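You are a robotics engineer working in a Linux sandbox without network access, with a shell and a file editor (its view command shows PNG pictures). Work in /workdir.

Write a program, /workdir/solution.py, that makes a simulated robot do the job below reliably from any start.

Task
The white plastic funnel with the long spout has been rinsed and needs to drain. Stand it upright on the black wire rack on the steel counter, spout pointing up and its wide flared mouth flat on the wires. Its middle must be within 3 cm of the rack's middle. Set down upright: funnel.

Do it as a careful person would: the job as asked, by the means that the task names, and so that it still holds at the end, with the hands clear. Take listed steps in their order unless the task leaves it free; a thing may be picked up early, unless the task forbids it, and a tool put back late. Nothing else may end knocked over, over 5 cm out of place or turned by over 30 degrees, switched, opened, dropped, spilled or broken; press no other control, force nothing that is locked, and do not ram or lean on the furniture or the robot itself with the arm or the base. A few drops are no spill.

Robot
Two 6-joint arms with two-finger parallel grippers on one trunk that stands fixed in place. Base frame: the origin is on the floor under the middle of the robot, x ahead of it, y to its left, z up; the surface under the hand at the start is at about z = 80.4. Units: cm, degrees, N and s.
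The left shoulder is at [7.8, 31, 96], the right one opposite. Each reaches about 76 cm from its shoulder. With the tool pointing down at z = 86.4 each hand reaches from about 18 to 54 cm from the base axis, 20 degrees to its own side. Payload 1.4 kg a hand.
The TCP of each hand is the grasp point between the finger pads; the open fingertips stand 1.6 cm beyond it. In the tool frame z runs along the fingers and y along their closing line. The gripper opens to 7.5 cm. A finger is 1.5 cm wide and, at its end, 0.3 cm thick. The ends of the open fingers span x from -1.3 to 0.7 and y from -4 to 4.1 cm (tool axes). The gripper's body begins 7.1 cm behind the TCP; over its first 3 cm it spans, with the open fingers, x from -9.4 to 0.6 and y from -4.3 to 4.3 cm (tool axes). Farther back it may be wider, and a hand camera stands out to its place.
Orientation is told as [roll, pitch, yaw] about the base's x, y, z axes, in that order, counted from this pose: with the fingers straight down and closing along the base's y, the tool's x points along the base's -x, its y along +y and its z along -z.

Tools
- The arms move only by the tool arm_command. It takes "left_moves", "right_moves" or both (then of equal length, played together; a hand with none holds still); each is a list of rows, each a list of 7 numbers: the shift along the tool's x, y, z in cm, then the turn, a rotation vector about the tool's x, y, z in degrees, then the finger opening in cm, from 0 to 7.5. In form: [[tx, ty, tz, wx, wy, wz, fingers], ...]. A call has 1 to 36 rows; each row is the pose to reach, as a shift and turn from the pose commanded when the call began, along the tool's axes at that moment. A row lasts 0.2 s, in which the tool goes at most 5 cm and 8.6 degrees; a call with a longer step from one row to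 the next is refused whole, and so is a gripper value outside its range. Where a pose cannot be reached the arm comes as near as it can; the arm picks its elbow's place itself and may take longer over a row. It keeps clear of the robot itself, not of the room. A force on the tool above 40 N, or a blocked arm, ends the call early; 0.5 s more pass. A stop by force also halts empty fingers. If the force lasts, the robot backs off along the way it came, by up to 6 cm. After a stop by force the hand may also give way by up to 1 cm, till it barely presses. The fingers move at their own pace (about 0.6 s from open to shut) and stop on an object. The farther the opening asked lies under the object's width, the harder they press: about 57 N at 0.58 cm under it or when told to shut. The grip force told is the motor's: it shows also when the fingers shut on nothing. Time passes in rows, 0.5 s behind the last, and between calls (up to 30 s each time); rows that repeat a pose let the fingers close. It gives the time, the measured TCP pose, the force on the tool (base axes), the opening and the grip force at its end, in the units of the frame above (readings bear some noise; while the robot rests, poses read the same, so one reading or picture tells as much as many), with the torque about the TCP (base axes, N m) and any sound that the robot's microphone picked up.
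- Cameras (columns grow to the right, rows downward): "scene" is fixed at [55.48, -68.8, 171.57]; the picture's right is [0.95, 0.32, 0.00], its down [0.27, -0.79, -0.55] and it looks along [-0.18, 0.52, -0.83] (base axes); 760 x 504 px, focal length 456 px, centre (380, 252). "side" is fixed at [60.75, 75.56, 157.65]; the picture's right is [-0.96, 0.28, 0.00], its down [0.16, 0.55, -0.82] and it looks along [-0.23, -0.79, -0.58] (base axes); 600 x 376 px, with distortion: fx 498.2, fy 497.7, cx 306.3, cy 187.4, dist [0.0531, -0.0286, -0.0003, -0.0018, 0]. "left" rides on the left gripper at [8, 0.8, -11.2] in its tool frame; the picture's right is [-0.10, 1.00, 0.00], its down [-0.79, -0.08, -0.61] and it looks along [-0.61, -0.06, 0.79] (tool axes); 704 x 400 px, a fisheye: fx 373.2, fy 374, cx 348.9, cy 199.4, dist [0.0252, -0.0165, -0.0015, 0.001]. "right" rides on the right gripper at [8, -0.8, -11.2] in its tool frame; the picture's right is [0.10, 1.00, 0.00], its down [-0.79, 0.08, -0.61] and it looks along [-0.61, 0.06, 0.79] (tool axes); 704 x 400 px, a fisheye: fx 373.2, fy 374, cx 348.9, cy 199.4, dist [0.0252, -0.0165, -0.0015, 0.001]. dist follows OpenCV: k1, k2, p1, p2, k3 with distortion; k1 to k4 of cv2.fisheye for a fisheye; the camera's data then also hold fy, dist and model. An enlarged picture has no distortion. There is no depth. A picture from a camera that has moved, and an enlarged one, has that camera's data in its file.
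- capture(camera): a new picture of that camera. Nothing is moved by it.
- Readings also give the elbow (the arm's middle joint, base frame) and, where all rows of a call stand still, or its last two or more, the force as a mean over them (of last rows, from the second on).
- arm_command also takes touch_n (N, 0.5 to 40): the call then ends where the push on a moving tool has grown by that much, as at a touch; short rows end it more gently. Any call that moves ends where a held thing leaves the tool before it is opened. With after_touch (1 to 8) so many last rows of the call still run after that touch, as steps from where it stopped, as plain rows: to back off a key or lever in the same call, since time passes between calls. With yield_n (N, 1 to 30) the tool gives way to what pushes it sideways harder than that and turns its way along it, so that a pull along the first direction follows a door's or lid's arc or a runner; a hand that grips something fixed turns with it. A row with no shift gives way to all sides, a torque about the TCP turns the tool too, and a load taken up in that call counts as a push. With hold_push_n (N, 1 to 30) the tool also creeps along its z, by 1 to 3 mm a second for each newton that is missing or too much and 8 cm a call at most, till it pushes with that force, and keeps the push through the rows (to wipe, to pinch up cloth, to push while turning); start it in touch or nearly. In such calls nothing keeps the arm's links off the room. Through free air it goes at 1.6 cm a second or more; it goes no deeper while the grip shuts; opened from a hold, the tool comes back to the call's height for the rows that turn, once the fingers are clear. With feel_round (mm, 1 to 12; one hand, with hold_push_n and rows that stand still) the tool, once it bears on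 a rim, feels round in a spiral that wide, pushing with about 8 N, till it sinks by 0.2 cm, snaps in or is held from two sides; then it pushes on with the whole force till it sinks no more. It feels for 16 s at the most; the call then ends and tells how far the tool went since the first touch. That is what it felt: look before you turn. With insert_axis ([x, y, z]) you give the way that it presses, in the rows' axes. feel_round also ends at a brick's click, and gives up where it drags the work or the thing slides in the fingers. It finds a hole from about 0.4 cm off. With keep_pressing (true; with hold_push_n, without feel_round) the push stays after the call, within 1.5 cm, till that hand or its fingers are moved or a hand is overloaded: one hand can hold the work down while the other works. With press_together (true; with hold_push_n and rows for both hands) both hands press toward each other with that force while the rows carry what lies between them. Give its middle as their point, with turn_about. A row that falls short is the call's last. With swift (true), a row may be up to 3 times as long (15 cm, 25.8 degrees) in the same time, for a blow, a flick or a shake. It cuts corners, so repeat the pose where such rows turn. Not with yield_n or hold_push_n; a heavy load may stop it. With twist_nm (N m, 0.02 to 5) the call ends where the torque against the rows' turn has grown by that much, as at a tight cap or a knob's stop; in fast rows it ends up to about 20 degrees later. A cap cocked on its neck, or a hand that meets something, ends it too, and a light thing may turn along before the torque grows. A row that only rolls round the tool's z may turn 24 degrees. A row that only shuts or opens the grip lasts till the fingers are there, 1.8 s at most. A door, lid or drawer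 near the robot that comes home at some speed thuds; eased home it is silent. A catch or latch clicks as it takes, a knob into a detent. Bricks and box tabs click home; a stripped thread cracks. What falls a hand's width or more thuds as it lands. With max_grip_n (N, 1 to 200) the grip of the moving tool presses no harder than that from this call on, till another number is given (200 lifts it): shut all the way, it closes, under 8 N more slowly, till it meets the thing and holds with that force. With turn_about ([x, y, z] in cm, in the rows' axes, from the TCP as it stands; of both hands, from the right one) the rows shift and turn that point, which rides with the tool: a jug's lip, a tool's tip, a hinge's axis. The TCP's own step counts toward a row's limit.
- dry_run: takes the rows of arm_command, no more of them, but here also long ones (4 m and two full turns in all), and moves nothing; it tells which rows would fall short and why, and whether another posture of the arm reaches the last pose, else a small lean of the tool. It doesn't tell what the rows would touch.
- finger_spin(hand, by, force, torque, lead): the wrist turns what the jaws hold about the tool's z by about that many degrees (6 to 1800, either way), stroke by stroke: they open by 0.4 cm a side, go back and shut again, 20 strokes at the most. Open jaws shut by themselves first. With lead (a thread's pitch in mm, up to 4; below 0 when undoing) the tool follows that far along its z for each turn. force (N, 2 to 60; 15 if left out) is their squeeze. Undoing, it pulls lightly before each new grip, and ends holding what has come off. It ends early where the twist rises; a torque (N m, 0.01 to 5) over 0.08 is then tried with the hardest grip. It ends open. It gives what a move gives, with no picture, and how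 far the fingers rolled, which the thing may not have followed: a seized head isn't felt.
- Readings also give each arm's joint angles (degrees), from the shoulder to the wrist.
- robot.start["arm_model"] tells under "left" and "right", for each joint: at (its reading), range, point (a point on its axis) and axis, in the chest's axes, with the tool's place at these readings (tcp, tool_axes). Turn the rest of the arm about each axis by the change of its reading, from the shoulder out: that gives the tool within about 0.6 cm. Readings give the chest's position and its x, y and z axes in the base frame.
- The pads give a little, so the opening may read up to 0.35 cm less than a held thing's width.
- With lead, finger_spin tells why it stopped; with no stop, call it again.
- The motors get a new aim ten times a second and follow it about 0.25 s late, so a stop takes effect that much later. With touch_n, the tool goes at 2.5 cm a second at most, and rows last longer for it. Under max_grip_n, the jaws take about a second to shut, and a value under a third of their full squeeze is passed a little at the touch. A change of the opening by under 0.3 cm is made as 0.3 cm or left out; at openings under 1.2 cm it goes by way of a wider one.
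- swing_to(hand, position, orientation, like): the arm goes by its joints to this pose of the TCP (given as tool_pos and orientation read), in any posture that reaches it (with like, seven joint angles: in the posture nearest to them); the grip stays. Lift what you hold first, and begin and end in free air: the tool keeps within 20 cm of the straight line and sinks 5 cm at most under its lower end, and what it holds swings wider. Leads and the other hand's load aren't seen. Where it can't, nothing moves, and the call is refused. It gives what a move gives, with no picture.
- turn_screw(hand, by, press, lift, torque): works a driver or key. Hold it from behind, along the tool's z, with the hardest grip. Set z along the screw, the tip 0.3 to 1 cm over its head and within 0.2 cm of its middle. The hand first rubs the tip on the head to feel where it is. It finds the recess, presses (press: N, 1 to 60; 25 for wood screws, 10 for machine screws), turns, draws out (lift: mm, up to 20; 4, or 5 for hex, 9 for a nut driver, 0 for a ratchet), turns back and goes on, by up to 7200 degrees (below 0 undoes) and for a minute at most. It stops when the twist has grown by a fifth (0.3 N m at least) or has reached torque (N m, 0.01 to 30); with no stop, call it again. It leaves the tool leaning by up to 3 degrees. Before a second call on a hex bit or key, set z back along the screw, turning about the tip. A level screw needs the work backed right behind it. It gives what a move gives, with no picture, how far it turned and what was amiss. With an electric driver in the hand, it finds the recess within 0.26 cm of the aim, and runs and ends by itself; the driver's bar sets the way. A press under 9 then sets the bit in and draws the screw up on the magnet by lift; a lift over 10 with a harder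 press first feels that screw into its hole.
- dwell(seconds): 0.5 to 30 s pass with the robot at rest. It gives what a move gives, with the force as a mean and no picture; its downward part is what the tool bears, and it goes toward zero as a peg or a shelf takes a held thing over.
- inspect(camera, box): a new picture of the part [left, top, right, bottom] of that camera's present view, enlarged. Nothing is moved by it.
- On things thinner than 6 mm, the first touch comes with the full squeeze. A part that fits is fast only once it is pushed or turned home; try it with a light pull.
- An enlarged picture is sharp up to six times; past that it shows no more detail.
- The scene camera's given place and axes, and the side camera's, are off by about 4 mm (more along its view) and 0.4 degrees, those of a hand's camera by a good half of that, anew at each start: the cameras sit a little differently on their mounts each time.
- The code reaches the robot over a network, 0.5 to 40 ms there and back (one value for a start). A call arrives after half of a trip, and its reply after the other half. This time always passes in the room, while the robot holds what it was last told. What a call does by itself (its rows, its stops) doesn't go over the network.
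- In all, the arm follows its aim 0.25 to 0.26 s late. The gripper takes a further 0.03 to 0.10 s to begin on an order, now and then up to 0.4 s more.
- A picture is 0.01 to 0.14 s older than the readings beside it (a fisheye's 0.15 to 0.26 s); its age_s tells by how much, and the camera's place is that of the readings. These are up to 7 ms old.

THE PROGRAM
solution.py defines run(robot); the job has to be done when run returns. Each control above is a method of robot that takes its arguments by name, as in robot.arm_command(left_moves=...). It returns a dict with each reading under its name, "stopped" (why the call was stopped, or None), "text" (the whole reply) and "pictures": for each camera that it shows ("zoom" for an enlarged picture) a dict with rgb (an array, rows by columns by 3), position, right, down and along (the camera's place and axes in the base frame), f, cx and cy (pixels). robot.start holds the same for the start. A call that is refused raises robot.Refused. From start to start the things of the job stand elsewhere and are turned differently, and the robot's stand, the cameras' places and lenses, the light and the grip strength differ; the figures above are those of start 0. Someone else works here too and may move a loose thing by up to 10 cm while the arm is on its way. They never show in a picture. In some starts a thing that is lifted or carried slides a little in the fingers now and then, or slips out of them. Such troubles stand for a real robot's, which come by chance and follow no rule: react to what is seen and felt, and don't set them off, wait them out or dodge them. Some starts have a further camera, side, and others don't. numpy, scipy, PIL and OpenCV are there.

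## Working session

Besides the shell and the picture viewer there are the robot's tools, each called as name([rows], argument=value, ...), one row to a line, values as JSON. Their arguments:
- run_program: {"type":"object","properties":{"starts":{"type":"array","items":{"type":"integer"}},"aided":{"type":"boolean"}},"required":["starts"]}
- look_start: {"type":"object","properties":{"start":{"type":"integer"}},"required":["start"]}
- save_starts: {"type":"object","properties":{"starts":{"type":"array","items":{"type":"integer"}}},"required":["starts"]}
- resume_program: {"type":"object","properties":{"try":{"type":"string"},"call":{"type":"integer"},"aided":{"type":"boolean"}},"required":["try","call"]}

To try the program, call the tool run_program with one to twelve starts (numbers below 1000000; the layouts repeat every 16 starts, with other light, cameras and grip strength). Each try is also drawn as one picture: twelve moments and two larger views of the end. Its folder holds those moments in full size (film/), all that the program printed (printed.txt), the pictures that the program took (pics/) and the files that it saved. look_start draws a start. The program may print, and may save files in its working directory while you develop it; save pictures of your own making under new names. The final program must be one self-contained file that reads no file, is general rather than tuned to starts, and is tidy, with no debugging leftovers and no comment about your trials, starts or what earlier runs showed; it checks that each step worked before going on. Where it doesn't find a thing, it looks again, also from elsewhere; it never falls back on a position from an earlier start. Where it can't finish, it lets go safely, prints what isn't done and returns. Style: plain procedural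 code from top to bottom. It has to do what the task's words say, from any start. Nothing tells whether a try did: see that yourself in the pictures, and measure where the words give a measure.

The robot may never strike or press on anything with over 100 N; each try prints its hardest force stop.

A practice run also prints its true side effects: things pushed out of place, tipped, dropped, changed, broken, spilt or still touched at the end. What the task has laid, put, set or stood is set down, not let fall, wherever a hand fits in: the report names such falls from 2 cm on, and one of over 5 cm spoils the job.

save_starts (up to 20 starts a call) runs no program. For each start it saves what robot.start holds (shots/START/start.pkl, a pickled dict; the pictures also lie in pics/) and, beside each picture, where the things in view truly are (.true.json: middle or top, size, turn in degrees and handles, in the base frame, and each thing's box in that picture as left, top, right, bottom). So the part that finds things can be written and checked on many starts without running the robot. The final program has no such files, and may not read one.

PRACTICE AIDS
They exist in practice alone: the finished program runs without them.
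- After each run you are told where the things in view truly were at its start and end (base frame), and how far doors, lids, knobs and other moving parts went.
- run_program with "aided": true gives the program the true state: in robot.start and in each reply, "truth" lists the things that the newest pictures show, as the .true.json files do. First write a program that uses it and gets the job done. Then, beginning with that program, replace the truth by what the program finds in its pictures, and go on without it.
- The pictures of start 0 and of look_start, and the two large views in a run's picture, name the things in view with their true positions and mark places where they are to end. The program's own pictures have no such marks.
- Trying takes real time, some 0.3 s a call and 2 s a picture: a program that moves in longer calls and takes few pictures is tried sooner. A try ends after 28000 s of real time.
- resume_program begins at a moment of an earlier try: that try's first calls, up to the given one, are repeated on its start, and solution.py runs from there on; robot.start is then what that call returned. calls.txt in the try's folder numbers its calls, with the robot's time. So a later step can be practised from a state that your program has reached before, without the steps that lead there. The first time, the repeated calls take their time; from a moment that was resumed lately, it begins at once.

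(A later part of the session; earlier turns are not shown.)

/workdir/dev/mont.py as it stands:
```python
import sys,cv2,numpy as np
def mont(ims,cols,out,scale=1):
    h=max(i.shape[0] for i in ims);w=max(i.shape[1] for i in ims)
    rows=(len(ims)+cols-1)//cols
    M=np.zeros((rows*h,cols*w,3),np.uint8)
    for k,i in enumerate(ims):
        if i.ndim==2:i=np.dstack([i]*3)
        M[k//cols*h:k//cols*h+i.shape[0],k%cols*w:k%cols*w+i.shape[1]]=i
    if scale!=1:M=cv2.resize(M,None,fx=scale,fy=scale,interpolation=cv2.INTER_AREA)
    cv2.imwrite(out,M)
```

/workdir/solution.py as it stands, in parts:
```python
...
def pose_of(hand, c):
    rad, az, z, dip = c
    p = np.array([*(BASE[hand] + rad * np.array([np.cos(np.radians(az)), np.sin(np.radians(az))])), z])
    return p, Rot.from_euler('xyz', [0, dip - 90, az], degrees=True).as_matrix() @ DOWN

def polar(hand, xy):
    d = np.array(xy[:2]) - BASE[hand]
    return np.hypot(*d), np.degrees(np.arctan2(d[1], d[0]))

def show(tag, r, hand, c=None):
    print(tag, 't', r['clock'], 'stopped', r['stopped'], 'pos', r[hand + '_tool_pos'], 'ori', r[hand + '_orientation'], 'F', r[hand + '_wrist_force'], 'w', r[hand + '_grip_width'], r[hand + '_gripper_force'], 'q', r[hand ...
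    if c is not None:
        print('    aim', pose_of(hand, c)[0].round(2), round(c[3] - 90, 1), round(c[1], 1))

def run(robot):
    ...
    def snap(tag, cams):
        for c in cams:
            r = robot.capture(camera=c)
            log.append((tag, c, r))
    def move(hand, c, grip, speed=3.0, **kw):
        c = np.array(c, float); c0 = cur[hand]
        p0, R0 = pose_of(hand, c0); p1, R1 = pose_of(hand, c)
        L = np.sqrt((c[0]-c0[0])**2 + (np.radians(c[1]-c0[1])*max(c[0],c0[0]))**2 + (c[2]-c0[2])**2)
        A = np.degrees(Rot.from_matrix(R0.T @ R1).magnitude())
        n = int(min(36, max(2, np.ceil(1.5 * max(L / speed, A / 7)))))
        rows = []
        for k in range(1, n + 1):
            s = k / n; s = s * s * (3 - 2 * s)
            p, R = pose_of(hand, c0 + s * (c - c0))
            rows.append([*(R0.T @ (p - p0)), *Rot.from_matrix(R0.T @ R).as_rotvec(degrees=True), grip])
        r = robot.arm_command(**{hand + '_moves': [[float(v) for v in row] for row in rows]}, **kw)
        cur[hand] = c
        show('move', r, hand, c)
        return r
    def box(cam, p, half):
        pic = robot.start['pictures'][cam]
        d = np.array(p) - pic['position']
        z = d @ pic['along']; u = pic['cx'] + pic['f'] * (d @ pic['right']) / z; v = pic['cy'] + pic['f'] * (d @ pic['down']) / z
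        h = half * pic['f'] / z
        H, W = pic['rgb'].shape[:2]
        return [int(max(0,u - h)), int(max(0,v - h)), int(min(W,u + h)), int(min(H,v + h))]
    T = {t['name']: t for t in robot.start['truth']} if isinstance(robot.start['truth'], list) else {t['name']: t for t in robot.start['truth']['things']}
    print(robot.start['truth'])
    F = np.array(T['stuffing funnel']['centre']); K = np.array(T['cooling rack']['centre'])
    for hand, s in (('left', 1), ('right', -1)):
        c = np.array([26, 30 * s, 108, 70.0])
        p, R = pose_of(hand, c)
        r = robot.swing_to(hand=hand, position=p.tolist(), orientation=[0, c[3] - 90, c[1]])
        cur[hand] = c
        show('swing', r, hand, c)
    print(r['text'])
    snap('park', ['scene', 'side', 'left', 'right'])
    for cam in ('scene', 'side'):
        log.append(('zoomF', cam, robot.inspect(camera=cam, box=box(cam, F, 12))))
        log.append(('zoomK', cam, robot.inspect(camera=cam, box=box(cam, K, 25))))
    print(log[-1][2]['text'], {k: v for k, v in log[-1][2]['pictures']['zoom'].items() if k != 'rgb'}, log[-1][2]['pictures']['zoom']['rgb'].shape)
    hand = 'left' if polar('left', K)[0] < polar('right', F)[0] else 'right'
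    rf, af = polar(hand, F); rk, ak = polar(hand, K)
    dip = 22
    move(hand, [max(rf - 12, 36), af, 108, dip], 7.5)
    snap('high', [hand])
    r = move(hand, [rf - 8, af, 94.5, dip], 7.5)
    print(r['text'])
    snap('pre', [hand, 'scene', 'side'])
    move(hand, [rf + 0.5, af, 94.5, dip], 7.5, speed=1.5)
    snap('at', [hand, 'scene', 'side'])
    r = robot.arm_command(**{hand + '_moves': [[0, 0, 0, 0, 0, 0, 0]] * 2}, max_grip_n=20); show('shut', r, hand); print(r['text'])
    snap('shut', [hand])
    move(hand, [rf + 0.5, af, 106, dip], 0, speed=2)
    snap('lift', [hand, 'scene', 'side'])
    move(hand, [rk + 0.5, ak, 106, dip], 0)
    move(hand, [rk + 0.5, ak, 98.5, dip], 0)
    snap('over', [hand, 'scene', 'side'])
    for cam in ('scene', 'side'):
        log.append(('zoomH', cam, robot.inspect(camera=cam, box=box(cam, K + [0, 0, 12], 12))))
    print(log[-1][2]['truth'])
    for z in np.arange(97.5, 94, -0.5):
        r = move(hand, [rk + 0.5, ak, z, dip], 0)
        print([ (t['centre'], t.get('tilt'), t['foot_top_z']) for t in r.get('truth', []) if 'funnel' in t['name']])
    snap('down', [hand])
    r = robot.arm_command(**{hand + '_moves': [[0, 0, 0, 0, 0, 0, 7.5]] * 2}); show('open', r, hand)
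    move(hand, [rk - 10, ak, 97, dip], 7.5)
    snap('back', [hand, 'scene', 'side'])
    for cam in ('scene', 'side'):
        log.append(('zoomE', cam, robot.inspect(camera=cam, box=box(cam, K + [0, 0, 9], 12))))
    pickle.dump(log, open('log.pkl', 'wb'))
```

View /workdir/runs/002_start1/film.png

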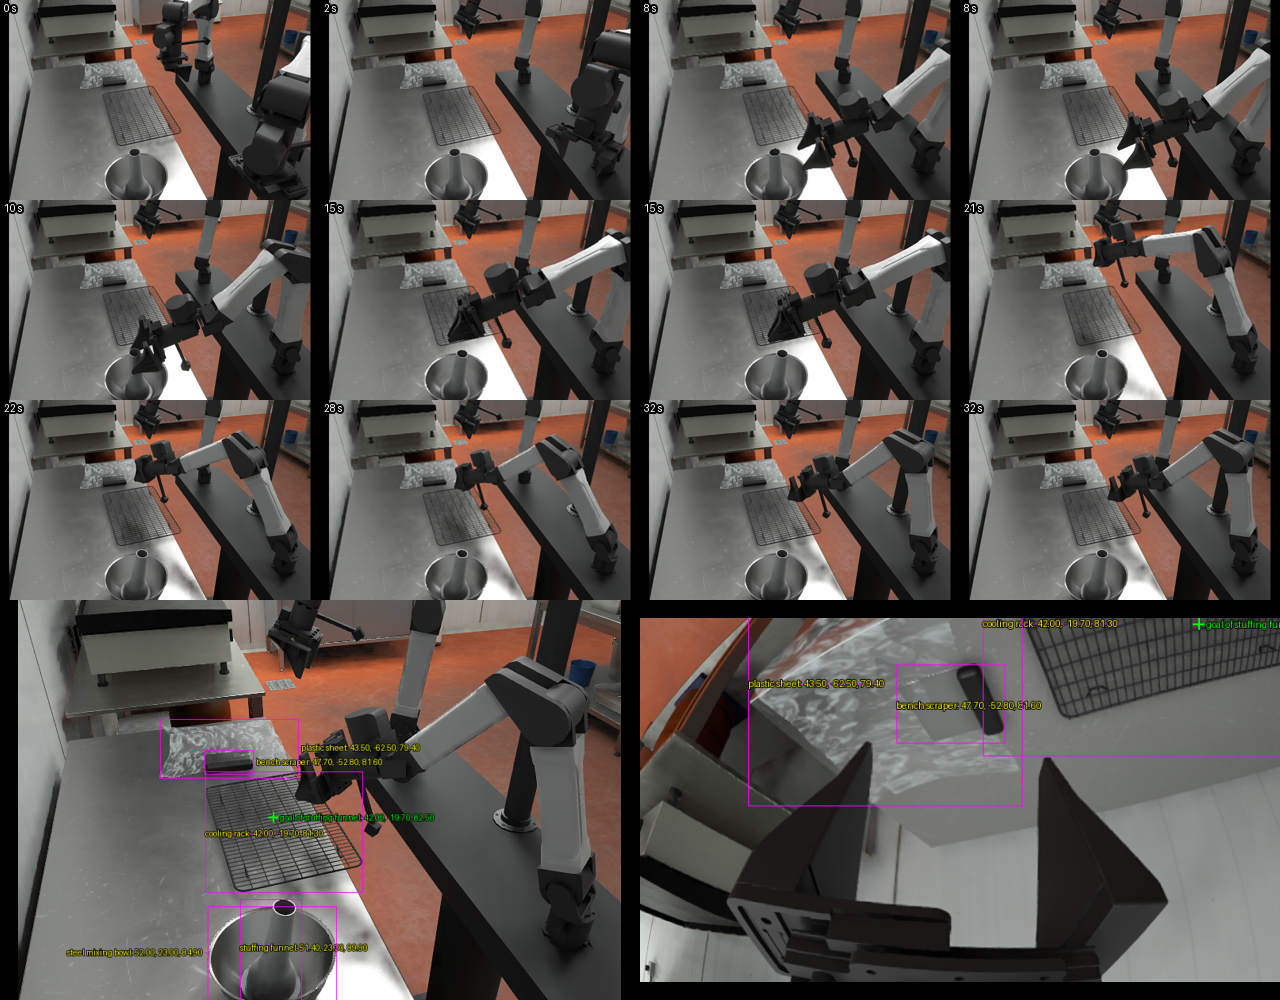

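```bash
cd /workdir; python3 -c "
import sys;sys.path.insert(0,'dev')
from mont import *
d='runs/002_start1/pics/'
mont([cv2.imread(d+n+'.png') for n in ('012_left','015_left','019_left','023_left','026_left','007_zoom')],2,'dev/z.png')
"
```

```text
(no output)
```

View /workdir/dev/z.png

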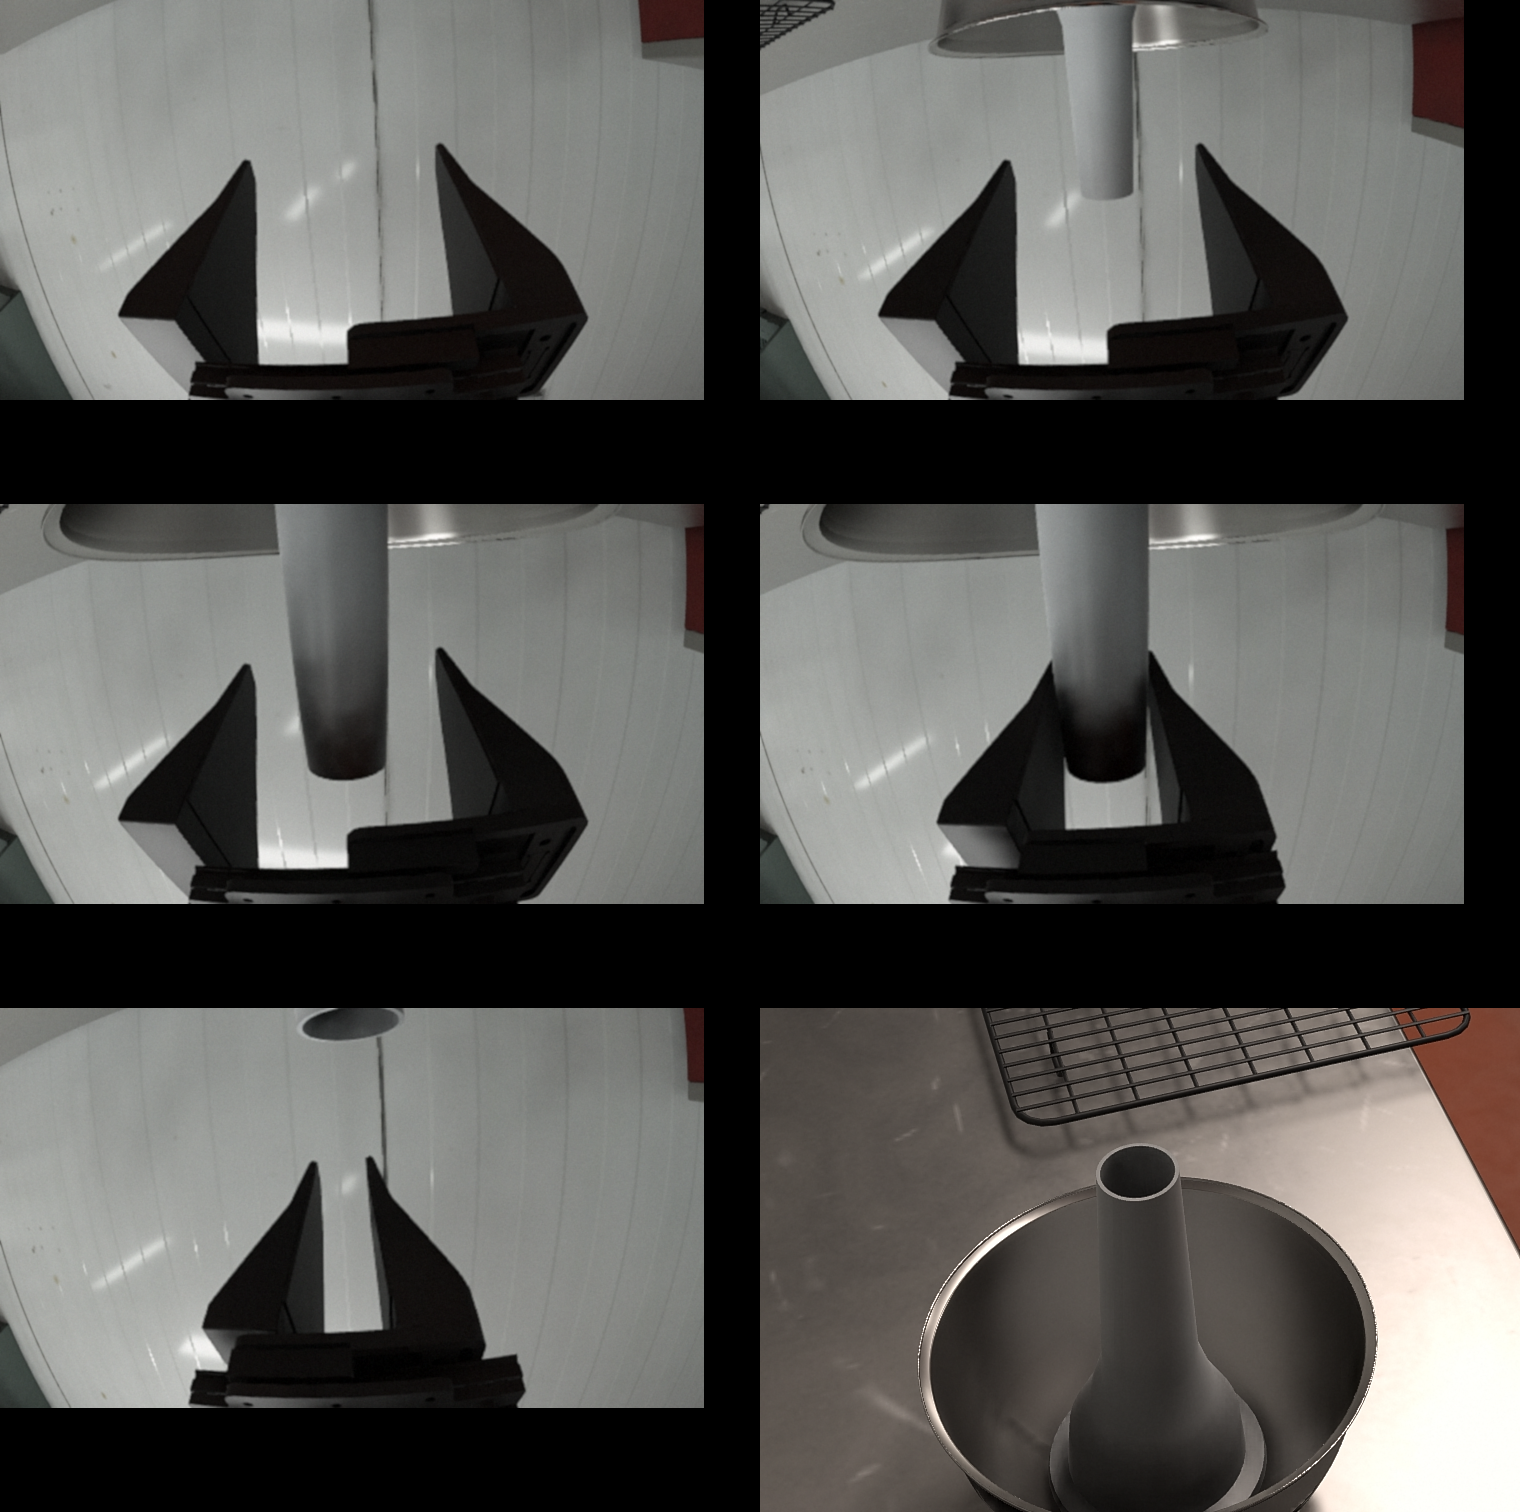

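```bash
cd /workdir; python3 - <<'E'
s=open('solution.py').read()
a=s.index("    print(robot.start['truth'])")
head=s[:a].replace("        show('move', r, hand, c)\n","        if r['stopped']: show('move', r, hand, c)\n")
open('dev/head.py','w').write(head)
body='''
    F = np.array(T['stuffing funnel']['centre']); K = np.array(T['cooling rack']['centre'])
    for hand, s in (('left', 1), ('right', -1)):
        c = np.array([26, 30 * s, 108, 70.0])
        p, R = pose_of(hand, c)
        r = robot.swing_to(hand=hand, position=p.tolist(), orientation=[0, c[3] - 90, c[1]])
        cur[hand] = c
    def tell(tag):
        r = robot.capture(camera='scene')
        t = [t for t in r['truth'] if 'funnel' in t['name']]
        p = np.array(r[hand + '_tool_pos'])
        print(tag, r['clock'], p, r[hand + '_grip_width'], r[hand + '_gripper_force'], r[hand + '_wrist_force'], [((np.array(x['centre']) - p).round(1).tolist(), x['tilt']) for x in t])
        return t[0] if t else None
    hand = 'left'
    rf, af = polar(hand, F); rk, ak = polar(hand, K)
    dip = 22
    move(hand, [max(rf - 12, 36), af, 108, dip], 7.5)
    move(hand, [rf - 8, af, 94, dip], 7.5)
    t = tell('pre')
    if t: rf, af = polar(hand, t['centre'])
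    move(hand, [rf - 8, af, 94, dip], 7.5)
    move(hand, [rf + 0.8, af, 94, dip], 7.5, speed=1.5)
    r = robot.arm_command(**{hand + '_moves': [[0, 0, 0, 0, 0, 0, 0]] * 2}, max_grip_n=GRIP)
    tell('shut')
    for z in (95, 96, 98, 101, 105):
        r = move(hand, [rf + 0.8, af, z, dip], 0, speed=1)
        tell('lift')
        if r['stopped']: return
    rk = min(rk, 70)
    for a in (0.33, 0.66, 1):
        r = move(hand, [rf + a * (rk - rf) + 0.8, af + a * (ak - af), 105, dip], 0)
        tell('carry')
        if r['stopped']: return
    snap('high', [hand])
    move(hand, [rk + 0.8, ak, 97.5, dip], 0); tell('low')
    for cam in ('scene', 'side'):
        log.append(('zoomH', cam, robot.inspect(camera=cam, box=box(cam, pose_of(hand, cur[hand])[0] - [0,0,4], 12))))
    r = move(hand, [rk + 0.8, ak, 92, dip], 0, speed=0.5, touch_n=4); tell('touch')
    snap('down', [hand])
    r = robot.arm_command(**{hand + '_moves': [[0, 0, 0, 0, 0, 0, 7.5]] * 2}); tell('open')
    move(hand, [rk - 10, ak, 93, dip], 7.5); tell('back')
    snap('back', [hand, 'scene', 'side'])
    for cam in ('scene', 'side'):
        log.append(('zoomE', cam, robot.inspect(camera=cam, box=box(cam, K + [0, 0, 9], 12))))
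    pickle.dump(log, open('log.pkl', 'wb'))
GRIP = 200
'''
open('solution.py','w').write(head+body)
E
```

```text
(no output)
```

run_program(starts=[1,2,9,8], aided=true)

```text
start 1: the program crashed; ended at 8 s after 5 calls; force stops 0; side effects: none; picture: runs/003_start1/film.png
truly, at the start (base frame, cm): stuffing funnel middle [52.0, 23.0, 90.0], turned -90.0 degrees; cooling rack middle [42.0, -19.7, 81.3], turned -88.0 degrees; steel mixing bowl middle [52.0, 23.0, 84.9], turned -90.0 degrees
truly, at the end (base frame, cm): stuffing funnel middle [52.0, 23.0, 90.0], turned -90.0 degrees; cooling rack middle [42.0, -19.7, 81.3], turned -88.0 degrees; steel mixing bowl middle [52.0, 23.0, 84.9], turned -90.0 degrees; bench scraper middle [47.7, -52.8, 81.6], turned 176.0 degrees; plastic sheet middle [43.5, -62.5, 79.4], its own corners [[30.2, -46.0, 74.5], [32.9, -76.0, 71.5], [63.1, -78.3, 82.0], [65.9, -48.4, 81.1]], 64% lying open
Traceback (most recent call last):
  File "solution.py", line 73, in run
    t = tell('pre')
  File "solution.py", line 65, in tell
    p = np.array(r[hand + '_tool_pos'])
                 ~^^^^^^^^^^^^^^^^^^^^
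KeyError: 'left_tool_pos'

start 2: the program crashed; ended at 8 s after 5 calls; force stops 0; side effects: none; picture: runs/003_start2/film.png
truly, at the start (base frame, cm): stuffing funnel middle [52.0, 28.0, 90.0], turned -90.0 degrees; cooling rack middle [53.0, -8.9, 81.3], turned -74.0 degrees; steel mixing bowl middle [52.0, 28.0, 84.9], turned -90.0 degrees
truly, at the end (base frame, cm): stuffing funnel middle [52.0, 28.0, 90.0], turned -90.0 degrees; cooling rack middle [53.0, -8.9, 81.3], turned -74.0 degrees; steel mixing bowl middle [52.0, 28.0, 84.9], turned -90.0 degrees; bench scraper middle [43.0, -47.8, 81.6], turned 176.0 degrees; plastic sheet middle [43.5, -57.5, 79.4], its own corners [[30.3, -41.0, 74.5], [32.7, -71.0, 71.4], [63.0, -73.4, 82.0], [65.9, -43.5, 81.1]], 64% lying open
Traceback (most recent call last):
  File "solution.py", line 73, in run
    t = tell('pre')
  File "solution.py", line 65, in tell
    p = np.array(r[hand + '_tool_pos'])
                 ~^^^^^^^^^^^^^^^^^^^^
KeyError: 'left_tool_pos'

start 9: the program crashed; ended at 8 s after 5 calls; force stops 0; side effects: none; picture: runs/003_start9/film.png
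truly, at the start (base frame, cm): stuffing funnel middle [52.0, 28.0, 90.0], turned -90.0 degrees; cooling rack middle [56.1, -10.1, 81.3], turned 150.0 degrees; steel mixing bowl middle [52.0, 28.0, 84.9], turned -90.0 degrees
truly, at the end (base frame, cm): stuffing funnel middle [52.0, 28.0, 90.0], turned -90.0 degrees; cooling rack middle [56.1, -10.1, 81.3], turned 150.0 degrees; steel mixing bowl middle [52.0, 28.0, 84.9], turned -90.0 degrees; bench scraper middle [48.0, -47.8, 81.6], turned 176.0 degrees; plastic sheet middle [43.5, -57.5, 79.4], its own corners [[30.1, -41.0, 74.5], [32.9, -70.9, 71.5], [63.1, -73.3, 82.0], [65.9, -43.4, 81.1]], 64% lying open
Traceback (most recent call last):
  File "solution.py", line 73, in run
    t = tell('pre')
  File "solution.py", line 65, in tell
    p = np.array(r[hand + '_tool_pos'])
                 ~^^^^^^^^^^^^^^^^^^^^
KeyError: 'left_tool_pos'

start 8: the program crashed; ended at 9 s after 5 calls; force stops 0; side effects: none; picture: runs/003_start8/film.png
truly, at the start (base frame, cm): stuffing funnel middle [47.0, 13.0, 90.0], turned -90.0 degrees; cooling rack middle [40.1, -19.2, 81.3], turned 97.0 degrees; steel mixing bowl middle [47.0, 13.0, 84.9], turned -90.0 degrees
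truly, at the end (base frame, cm): stuffing funnel middle [47.0, 13.0, 90.0], turned -90.0 degrees; cooling rack middle [40.1, -19.2, 81.3], turned 97.0 degrees; steel mixing bowl middle [47.0, 13.0, 84.9], turned -90.0 degrees; bench scraper middle [46.3, -62.8, 81.6], turned 175.0 degrees; plastic sheet middle [38.6, -72.5, 79.3], its own corners [[25.2, -56.2, 74.4], [27.5, -86.0, 71.1], [58.0, -88.3, 82.0], [60.8, -58.4, 81.0]], 63% lying open
Traceback (most recent call last):
  File "solution.py", line 73, in run
    t = tell('pre')
  File "solution.py", line 65, in tell
    p = np.array(r[hand + '_tool_pos'])
                 ~^^^^^^^^^^^^^^^^^^^^
KeyError: 'left_tool_pos'
```

```bash
cd /workdir; python3 - <<'E'
s=open('solution.py').read()
s=s.replace("""        t = [t for t in r['truth'] if 'funnel' in t['name']]
""","""        t = [t for t in r['truth'] if 'funnel' in t['name']]
        r = robot.dwell(seconds=0.5)
""")
open('solution.py','w').write(s)
E
```

```text
(no output)
```

run_program(starts=[1,2,9,8], aided=true)

```text
start 1: the program ran to its end; ended at 45 s after 56 calls; force stops 0; side effects: none; picture: runs/004_start1/film.png
truly, at the start (base frame, cm): stuffing funnel middle [52.0, 23.0, 90.0], turned -90.0 degrees; cooling rack middle [42.0, -19.7, 81.3], turned -88.0 degrees; steel mixing bowl middle [52.0, 23.0, 84.9], turned -90.0 degrees
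truly, at the end (base frame, cm): stuffing funnel middle [41.5, -19.4, 90.7], turned -133.0 degrees; cooling rack middle [42.0, -19.7, 81.3], turned -88.0 degrees; bench scraper middle [47.7, -52.8, 81.6], turned 176.0 degrees; plastic sheet middle [43.5, -62.5, 79.4], its own corners [[30.2, -46.0, 74.5], [32.9, -76.0, 71.5], [63.1, -78.3, 82.0], [65.9, -48.4, 81.1]], 64% lying open; steel mixing bowl middle [51.9, 23.0, 84.9], turned -90.0 degrees
pre 8.9 [44.12 24.23 94.34] 7.51 0.0 [-0.4, 0.2, 2.0] [([7.9, -1.2, -4.3], 0)]
shut 14.9 [52.62 22.89 94.14] 3.44 50.0 [-2.3, 1.1, -0.2] [([-0.6, 0.0, -4.1], 1)]
lift 16.9 [52.67 22.92 94.22] 3.44 50.3 [-0.4, 0.9, -3.5] [([-0.7, -0.0, -4.2], 1)]
lift 18.8 [52.42 22.97 94.7 ] 3.44 50.0 [-0.5, -0.1, -3.7] [([-0.8, 0.0, -4.2], 2)]
lift 20.9 [52.52 22.95 96.79] 3.44 49.9 [-0.4, -0.4, -3.2] [([-0.8, 0.1, -4.2], 2)]
lift 23.5 [52.47 22.97 99.78] 3.46 50.1 [-0.2, 0.5, -2.9] [([-0.8, 0.0, -4.3], 2)]
lift 26.2 [ 52.7   22.98 103.62] 3.46 50.0 [-0.3, -0.3, -3.3] [([-0.8, -0.1, -4.2], 2)]
carry 29.3 [ 53.69   9.27 104.5 ] 3.46 50.2 [-3.3, 2.9, -2.1] [([-0.7, 0.0, -4.3], 1)]
carry 32.5 [ 50.38  -5.41 104.48] 3.46 50.7 [-3.2, 3.3, -2.6] [([-0.8, 0.0, -4.4], 2)]
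carry 35.8 [ 42.53 -19.94 104.77] 3.46 49.6 [-3.8, 6.2, -2.1] [([-0.7, 0.0, -4.7], 2)]
low 38.1 [ 42.51 -20.03  97.76] 3.46 50.1 [-0.6, 0.2, 1.6] [([-0.7, 0.0, -4.6], 2)]
move t 39.3 stopped stopped in row 3 (left hand): the force on the tool changed by as much as was asked; the commanded pose now lies on the row's line, as far along as the tool got pos [42.49, -19.92, 97.33] ori [-0.1, -66.7, -53.6] F [0.8, -1.4, 1.2] w 3.46 50.1 q [53.9, 35.1, 0.0, 84.0, -5.8, 90.1, 0.1] pics []
    aim [ 42.47 -20.35  92.  ] -68.0 -54.1
touch 40.3 [ 42.44 -19.96  97.33] 3.46 50.2 [-1.3, 1.2, -1.1] [([-0.7, 0.1, -4.6], 2)]
open 42.6 [ 42.53 -20.12  97.61] 7.45 0.0 [1.2, -0.8, -0.1] [([-1.0, 0.7, -6.9], 0)]
back 45.4 [ 36.35 -11.41  98.35] 7.45 0.0 [2.0, -2.0, 0.1] [([5.1, -8.0, -7.6], 0)]

start 2: the program ran to its end; ended at 46 s after 56 calls; force stops 0; side effects: none; picture: runs/004_start2/film.png
truly, at the start (base frame, cm): stuffing funnel middle [52.0, 28.0, 90.0], turned -90.0 degrees; cooling rack middle [53.0, -8.9, 81.3], turned -74.0 degrees; steel mixing bowl middle [52.0, 28.0, 84.9], turned -90.0 degrees
truly, at the end (base frame, cm): stuffing funnel middle [52.9, -8.1, 90.7], turned -124.0 degrees; cooling rack middle [53.0, -8.9, 81.3], turned -74.0 degrees; bench scraper middle [43.0, -47.8, 81.6], turned 176.0 degrees; steel mixing bowl middle [51.8, 28.0, 84.9], turned -90.0 degrees; plastic sheet middle [43.5, -57.5, 79.4], its own corners [[30.3, -41.0, 74.5], [32.7, -71.0, 71.4], [63.0, -73.4, 82.0], [65.9, -43.5, 81.1]], 64% lying open
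pre 8.9 [44.17 28.42 94.33] 7.49 0.1 [1.0, 0.2, 1.5] [([7.8, -0.4, -4.3], 0)]
shut 15.1 [52.73 28.11 94.2 ] 3.46 50.5 [-2.5, 0.6, -0.4] [([-0.7, -0.0, -4.2], 1)]
lift 17.1 [52.72 28.07 94.26] 3.46 51.2 [0.2, 0.5, -2.7] [([-0.8, 0.0, -4.3], 2)]
lift 19.1 [52.43 28.05 94.72] 3.46 50.5 [-0.1, 0.3, -3.2] [([-0.9, 0.1, -4.2], 3)]
lift 21.3 [52.52 28.05 96.7 ] 3.46 50.5 [0.8, 1.1, -2.9] [([-0.9, 0.1, -4.2], 3)]
lift 23.9 [52.48 28.08 99.63] 3.5 51.2 [0.1, -0.5, -3.6] [([-0.9, 0.0, -4.2], 3)]
lift 26.7 [ 52.66  28.1  103.58] 3.5 51.3 [-0.4, 0.3, -3.0] [([-1.0, 0.0, -4.3], 3)]
carry 29.7 [ 55.97  17.03 104.63] 3.5 50.8 [-4.4, 1.1, -1.6] [([-0.9, 0.4, -4.2], 2)]
carry 32.8 [ 56.37   4.43 104.76] 3.5 51.3 [-3.8, 3.2, -2.4] [([-0.8, 0.6, -4.4], 2)]
carry 36.0 [ 53.46  -9.04 104.87] 3.5 51.0 [-4.9, 3.9, -2.7] [([-0.7, 0.7, -4.5], 2)]
low 38.4 [53.64 -9.33 97.94] 3.5 51.2 [-0.1, 0.1, 1.2] [([-0.5, 0.8, -4.4], 1)]
move t 39.9 stopped stopped in row 4 (left hand): the force on the tool changed by as much as was asked; the commanded pose now lies on the row's line, as far along as the tool got pos [53.44, -9.13, 96.96] ori [-0.2, -66.4, -39.2] F [0.3, 0.5, -0.2] w 3.5 51.0 q [39.5, 34.7, 0.0, 85.4, -6.5, 90.1, 0.1] pics []
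    aim [53.62 -9.41 92.  ] -68.0 -39.6
touch 40.9 [53.45 -9.12 96.96] 3.5 51.2 [-2.6, 1.1, -0.3] [([-0.7, 0.8, -4.5], 2)]
open 43.4 [53.61 -9.34 97.4 ] 7.49 0.0 [-1.7, 1.1, -0.6] [([-0.7, 1.2, -6.7], 0)]
back 46.2 [45.4  -2.58 97.8 ] 7.49 0.1 [3.2, -2.7, 0.5] [([7.5, -5.5, -7.1], 0)]

start 9: the program ran to its end; ended at 45 s after 56 calls; force stops 0; side effects: none; picture: runs/004_start9/film.png
truly, at the start (base frame, cm): stuffing funnel middle [52.0, 28.0, 90.0], turned -90.0 degrees; cooling rack middle [56.1, -10.1, 81.3], turned 150.0 degrees; steel mixing bowl middle [52.0, 28.0, 84.9], turned -90.0 degrees
truly, at the end (base frame, cm): stuffing funnel middle [55.1, -10.1, 90.7], turned -126.0 degrees; cooling rack middle [56.1, -10.1, 81.3], turned 150.0 degrees; bench scraper middle [48.0, -47.8, 81.6], turned 176.0 degrees; steel mixing bowl middle [52.0, 28.0, 84.9], turned -90.0 degrees; plastic sheet middle [43.5, -57.5, 79.4], its own corners [[30.1, -41.0, 74.5], [32.9, -70.9, 71.5], [63.1, -73.3, 82.0], [65.9, -43.4, 81.1]], 64% lying open
pre 8.8 [44.06 28.4  94.31] 7.49 0.1 [-0.8, -0.1, 2.4] [([7.9, -0.4, -4.3], 0)]
shut 14.9 [52.54 28.07 93.86] 3.46 52.8 [-2.6, 0.2, -0.4] [([-0.5, 0.0, -3.9], 1)]
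lift 16.9 [52.57 28.02 93.97] 3.46 53.3 [0.6, 0.5, -3.5] [([-0.6, 0.1, -3.9], 1)]
lift 18.8 [52.39 28.   94.68] 3.46 53.3 [-0.3, 0.4, -2.8] [([-0.6, 0.1, -3.9], 2)]
lift 21.0 [52.42 28.06 96.61] 3.46 52.8 [-0.9, 0.2, -3.4] [([-0.6, 0.0, -3.9], 2)]
lift 23.5 [52.55 28.05 99.71] 3.5 52.8 [0.0, -1.2, -3.8] [([-0.5, 0.1, -3.9], 2)]
lift 26.2 [ 52.67  27.99 103.67] 3.5 53.2 [0.9, -0.3, -3.1] [([-0.6, 0.1, -4.0], 2)]
carry 29.2 [ 56.88  17.1  104.6 ] 3.5 52.8 [-4.9, 2.6, -2.0] [([-0.6, 0.1, -4.0], 1)]
carry 32.1 [ 58.3    4.21 104.61] 3.5 53.0 [-4.5, 2.2, -2.5] [([-0.5, -0.0, -4.1], 1)]
carry 35.3 [ 56.58 -10.28 104.84] 3.5 53.0 [-5.5, 4.7, -2.6] [([-0.5, -0.0, -4.2], 1)]
low 37.6 [ 56.59 -10.37  97.69] 3.5 53.1 [-0.6, 1.3, 1.6] [([-0.5, -0.0, -4.2], 1)]
move t 39.3 stopped stopped in row 6 (left hand): the force on the tool changed by as much as was asked; the commanded pose now lies on the row's line, as far along as the tool got pos [56.48, -10.23, 96.59] ori [-0.1, -66.5, -38.5] F [-3.6, 3.1, -1.5] w 3.5 53.6 q [38.5, 41.9, 0.0, 74.2, -2.6, 90.0, 0.0] pics []
    aim [ 56.72 -10.6   92.  ] -68.0 -38.7
touch 40.3 [ 56.54 -10.3   96.74] 3.5 52.7 [-1.8, 1.0, -0.1] [([-0.6, 0.1, -4.3], 2)]
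open 42.5 [ 56.54 -10.32  96.76] 7.49 0.0 [-3.5, 2.2, -1.1] [([-1.4, 0.2, -6.1], 0)]
back 45.2 [48.42 -3.84 97.73] 7.49 0.0 [3.3, -2.3, 0.4] [([6.7, -6.3, -7.0], 0)]

start 8: the program ran to its end; ended at 28 s after 26 calls; force stops 0; side effects: stuffing funnel was dropped, not set down; stuffing funnel was let fall 9 cm into its place; picture: runs/004_start8/film.png
truly, at the start (base frame, cm): stuffing funnel middle [47.0, 13.0, 90.0], turned -90.0 degrees; cooling rack middle [40.1, -19.2, 81.3], turned 97.0 degrees; steel mixing bowl middle [47.0, 13.0, 84.9], turned -90.0 degrees
truly, at the end (base frame, cm): stuffing funnel middle [47.4, 12.7, 89.9], turned -85.0 degrees; cooling rack middle [40.1, -19.2, 81.3], turned 97.0 degrees; steel mixing bowl middle [46.8, 13.1, 84.9], turned -91.0 degrees; bench scraper middle [46.3, -62.8, 81.6], turned 175.0 degrees; plastic sheet middle [38.6, -72.5, 79.3], its own corners [[25.2, -56.2, 74.4], [27.5, -86.0, 71.1], [58.0, -88.3, 82.0], [60.8, -58.4, 81.0]], 63% lying open
pre 9.8 [39.72 16.1  94.34] 7.5 0.0 [-0.6, 0.8, 2.4] [([7.3, -3.1, -4.3], 0)]
shut 15.9 [47.69 12.81 94.15] 3.55 57.5 [-2.8, 1.9, -0.1] [([-0.5, 0.7, -4.2], 7)]
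lift 17.9 [47.67 12.82 94.24] 3.55 57.0 [0.7, 0.6, -3.4] [([-0.6, 0.7, -4.2], 7)]
lift 19.9 [47.44 12.91 94.82] 3.55 56.9 [-0.4, 0.2, -3.9] [([-0.6, 0.7, -4.2], 7)]
lift 22.1 [47.5  12.88 96.79] 3.55 57.4 [-0.3, 0.0, -3.0] [([-0.7, 0.7, -4.2], 7)]
lift 24.7 [47.55 12.86 99.76] 3.57 56.7 [0.5, 0.3, -3.8] [([-0.6, 0.6, -4.3], 7)]
move t 26.9 stopped stopped in row 6 (left hand): the held thing left the tool; the commanded pose is now the measured one pos [47.81, 12.76, 104.18] ori [0.2, -67.0, -22.7] F [0.2, 1.1, 0.4] w 0.0 38.5 q [22.4, -4.3, 0.0, 118.9, -1.6, 89.9, -0.1] pics []
    aim [ 47.74  12.69 105.  ] -68.0 -22.5
lift 27.9 [ 47.81  12.76 104.19] 0.0 38.0 [0.5, 0.1, -1.1] [([-0.4, -0.1, -14.3], 9)]
```

```bash
cd /workdir; ls runs/004_start8/pics runs/004_start9/pics | tr '\n' ' '; python3 -c "
import sys,glob;sys.path.insert(0,'dev')
from mont import *
d='runs/004_start8/pics/'
fs=sorted(glob.glob(d+'*_scene.png'))
ims=[cv2.resize(cv2.imread(f)[100:260,400:560],None,fx=2.5,fy=2.5,interpolation=cv2.INTER_CUBIC) for f in fs]
mont(ims,4,'dev/z.png')
d='runs/004_start9/pics/'
mont([cv2.imread(f) for f in sorted(glob.glob(d+'*_zoom.png'))+sorted(glob.glob(d+'*_left.png'))[2:]],2,'dev/z2.png')
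"
```

```text
runs/004_start8/pics: 000_left.json 000_left.png 000_right.json 000_right.png 000_scene.json 000_scene.png 000_side.json 000_side.png 006_scene.json 006_scene.png 012_scene.json 012_scene.png 015_scene.json 015_scene.png 018_scene.json 018_scene.png 021_scene.json 021_scene.png 024_scene.json 024_scene.png 027_scene.json 027_scene.png  runs/004_start9/pics: 000_left.json 000_left.png 000_right.json 000_right.png 000_scene.json 000_scene.png 000_side.json 000_side.png 006_scene.json 006_scene.png 012_scene.json 012_scene.png 015_scene.json 015_scene.png 018_scene.json 018_scene.png 021_scene.json 021_scene.png 024_scene.json 024_scene.png 027_scene.json 027_scene.png 030_scene.json 030_scene.png 033_scene.json 033_scene.png 036_scene.json 036_scene.png 038_left.json 038_left.png 040_scene.json 040_scene.png 042_zoom.json 042_zoom.png 043_zoom.json 043_zoom.png 045_scene.json 045_scene.png 047_left.json 047_left.png 049_scene.json 049_scene.png 052_scene.json 052_scene.png 054_left.json 054_left.png 055_scene.json 055_scene.png 056_side.json 056_side.png 057_zoom.json 057_zoom.png 058_zoom.json 058_zoom.png 
```

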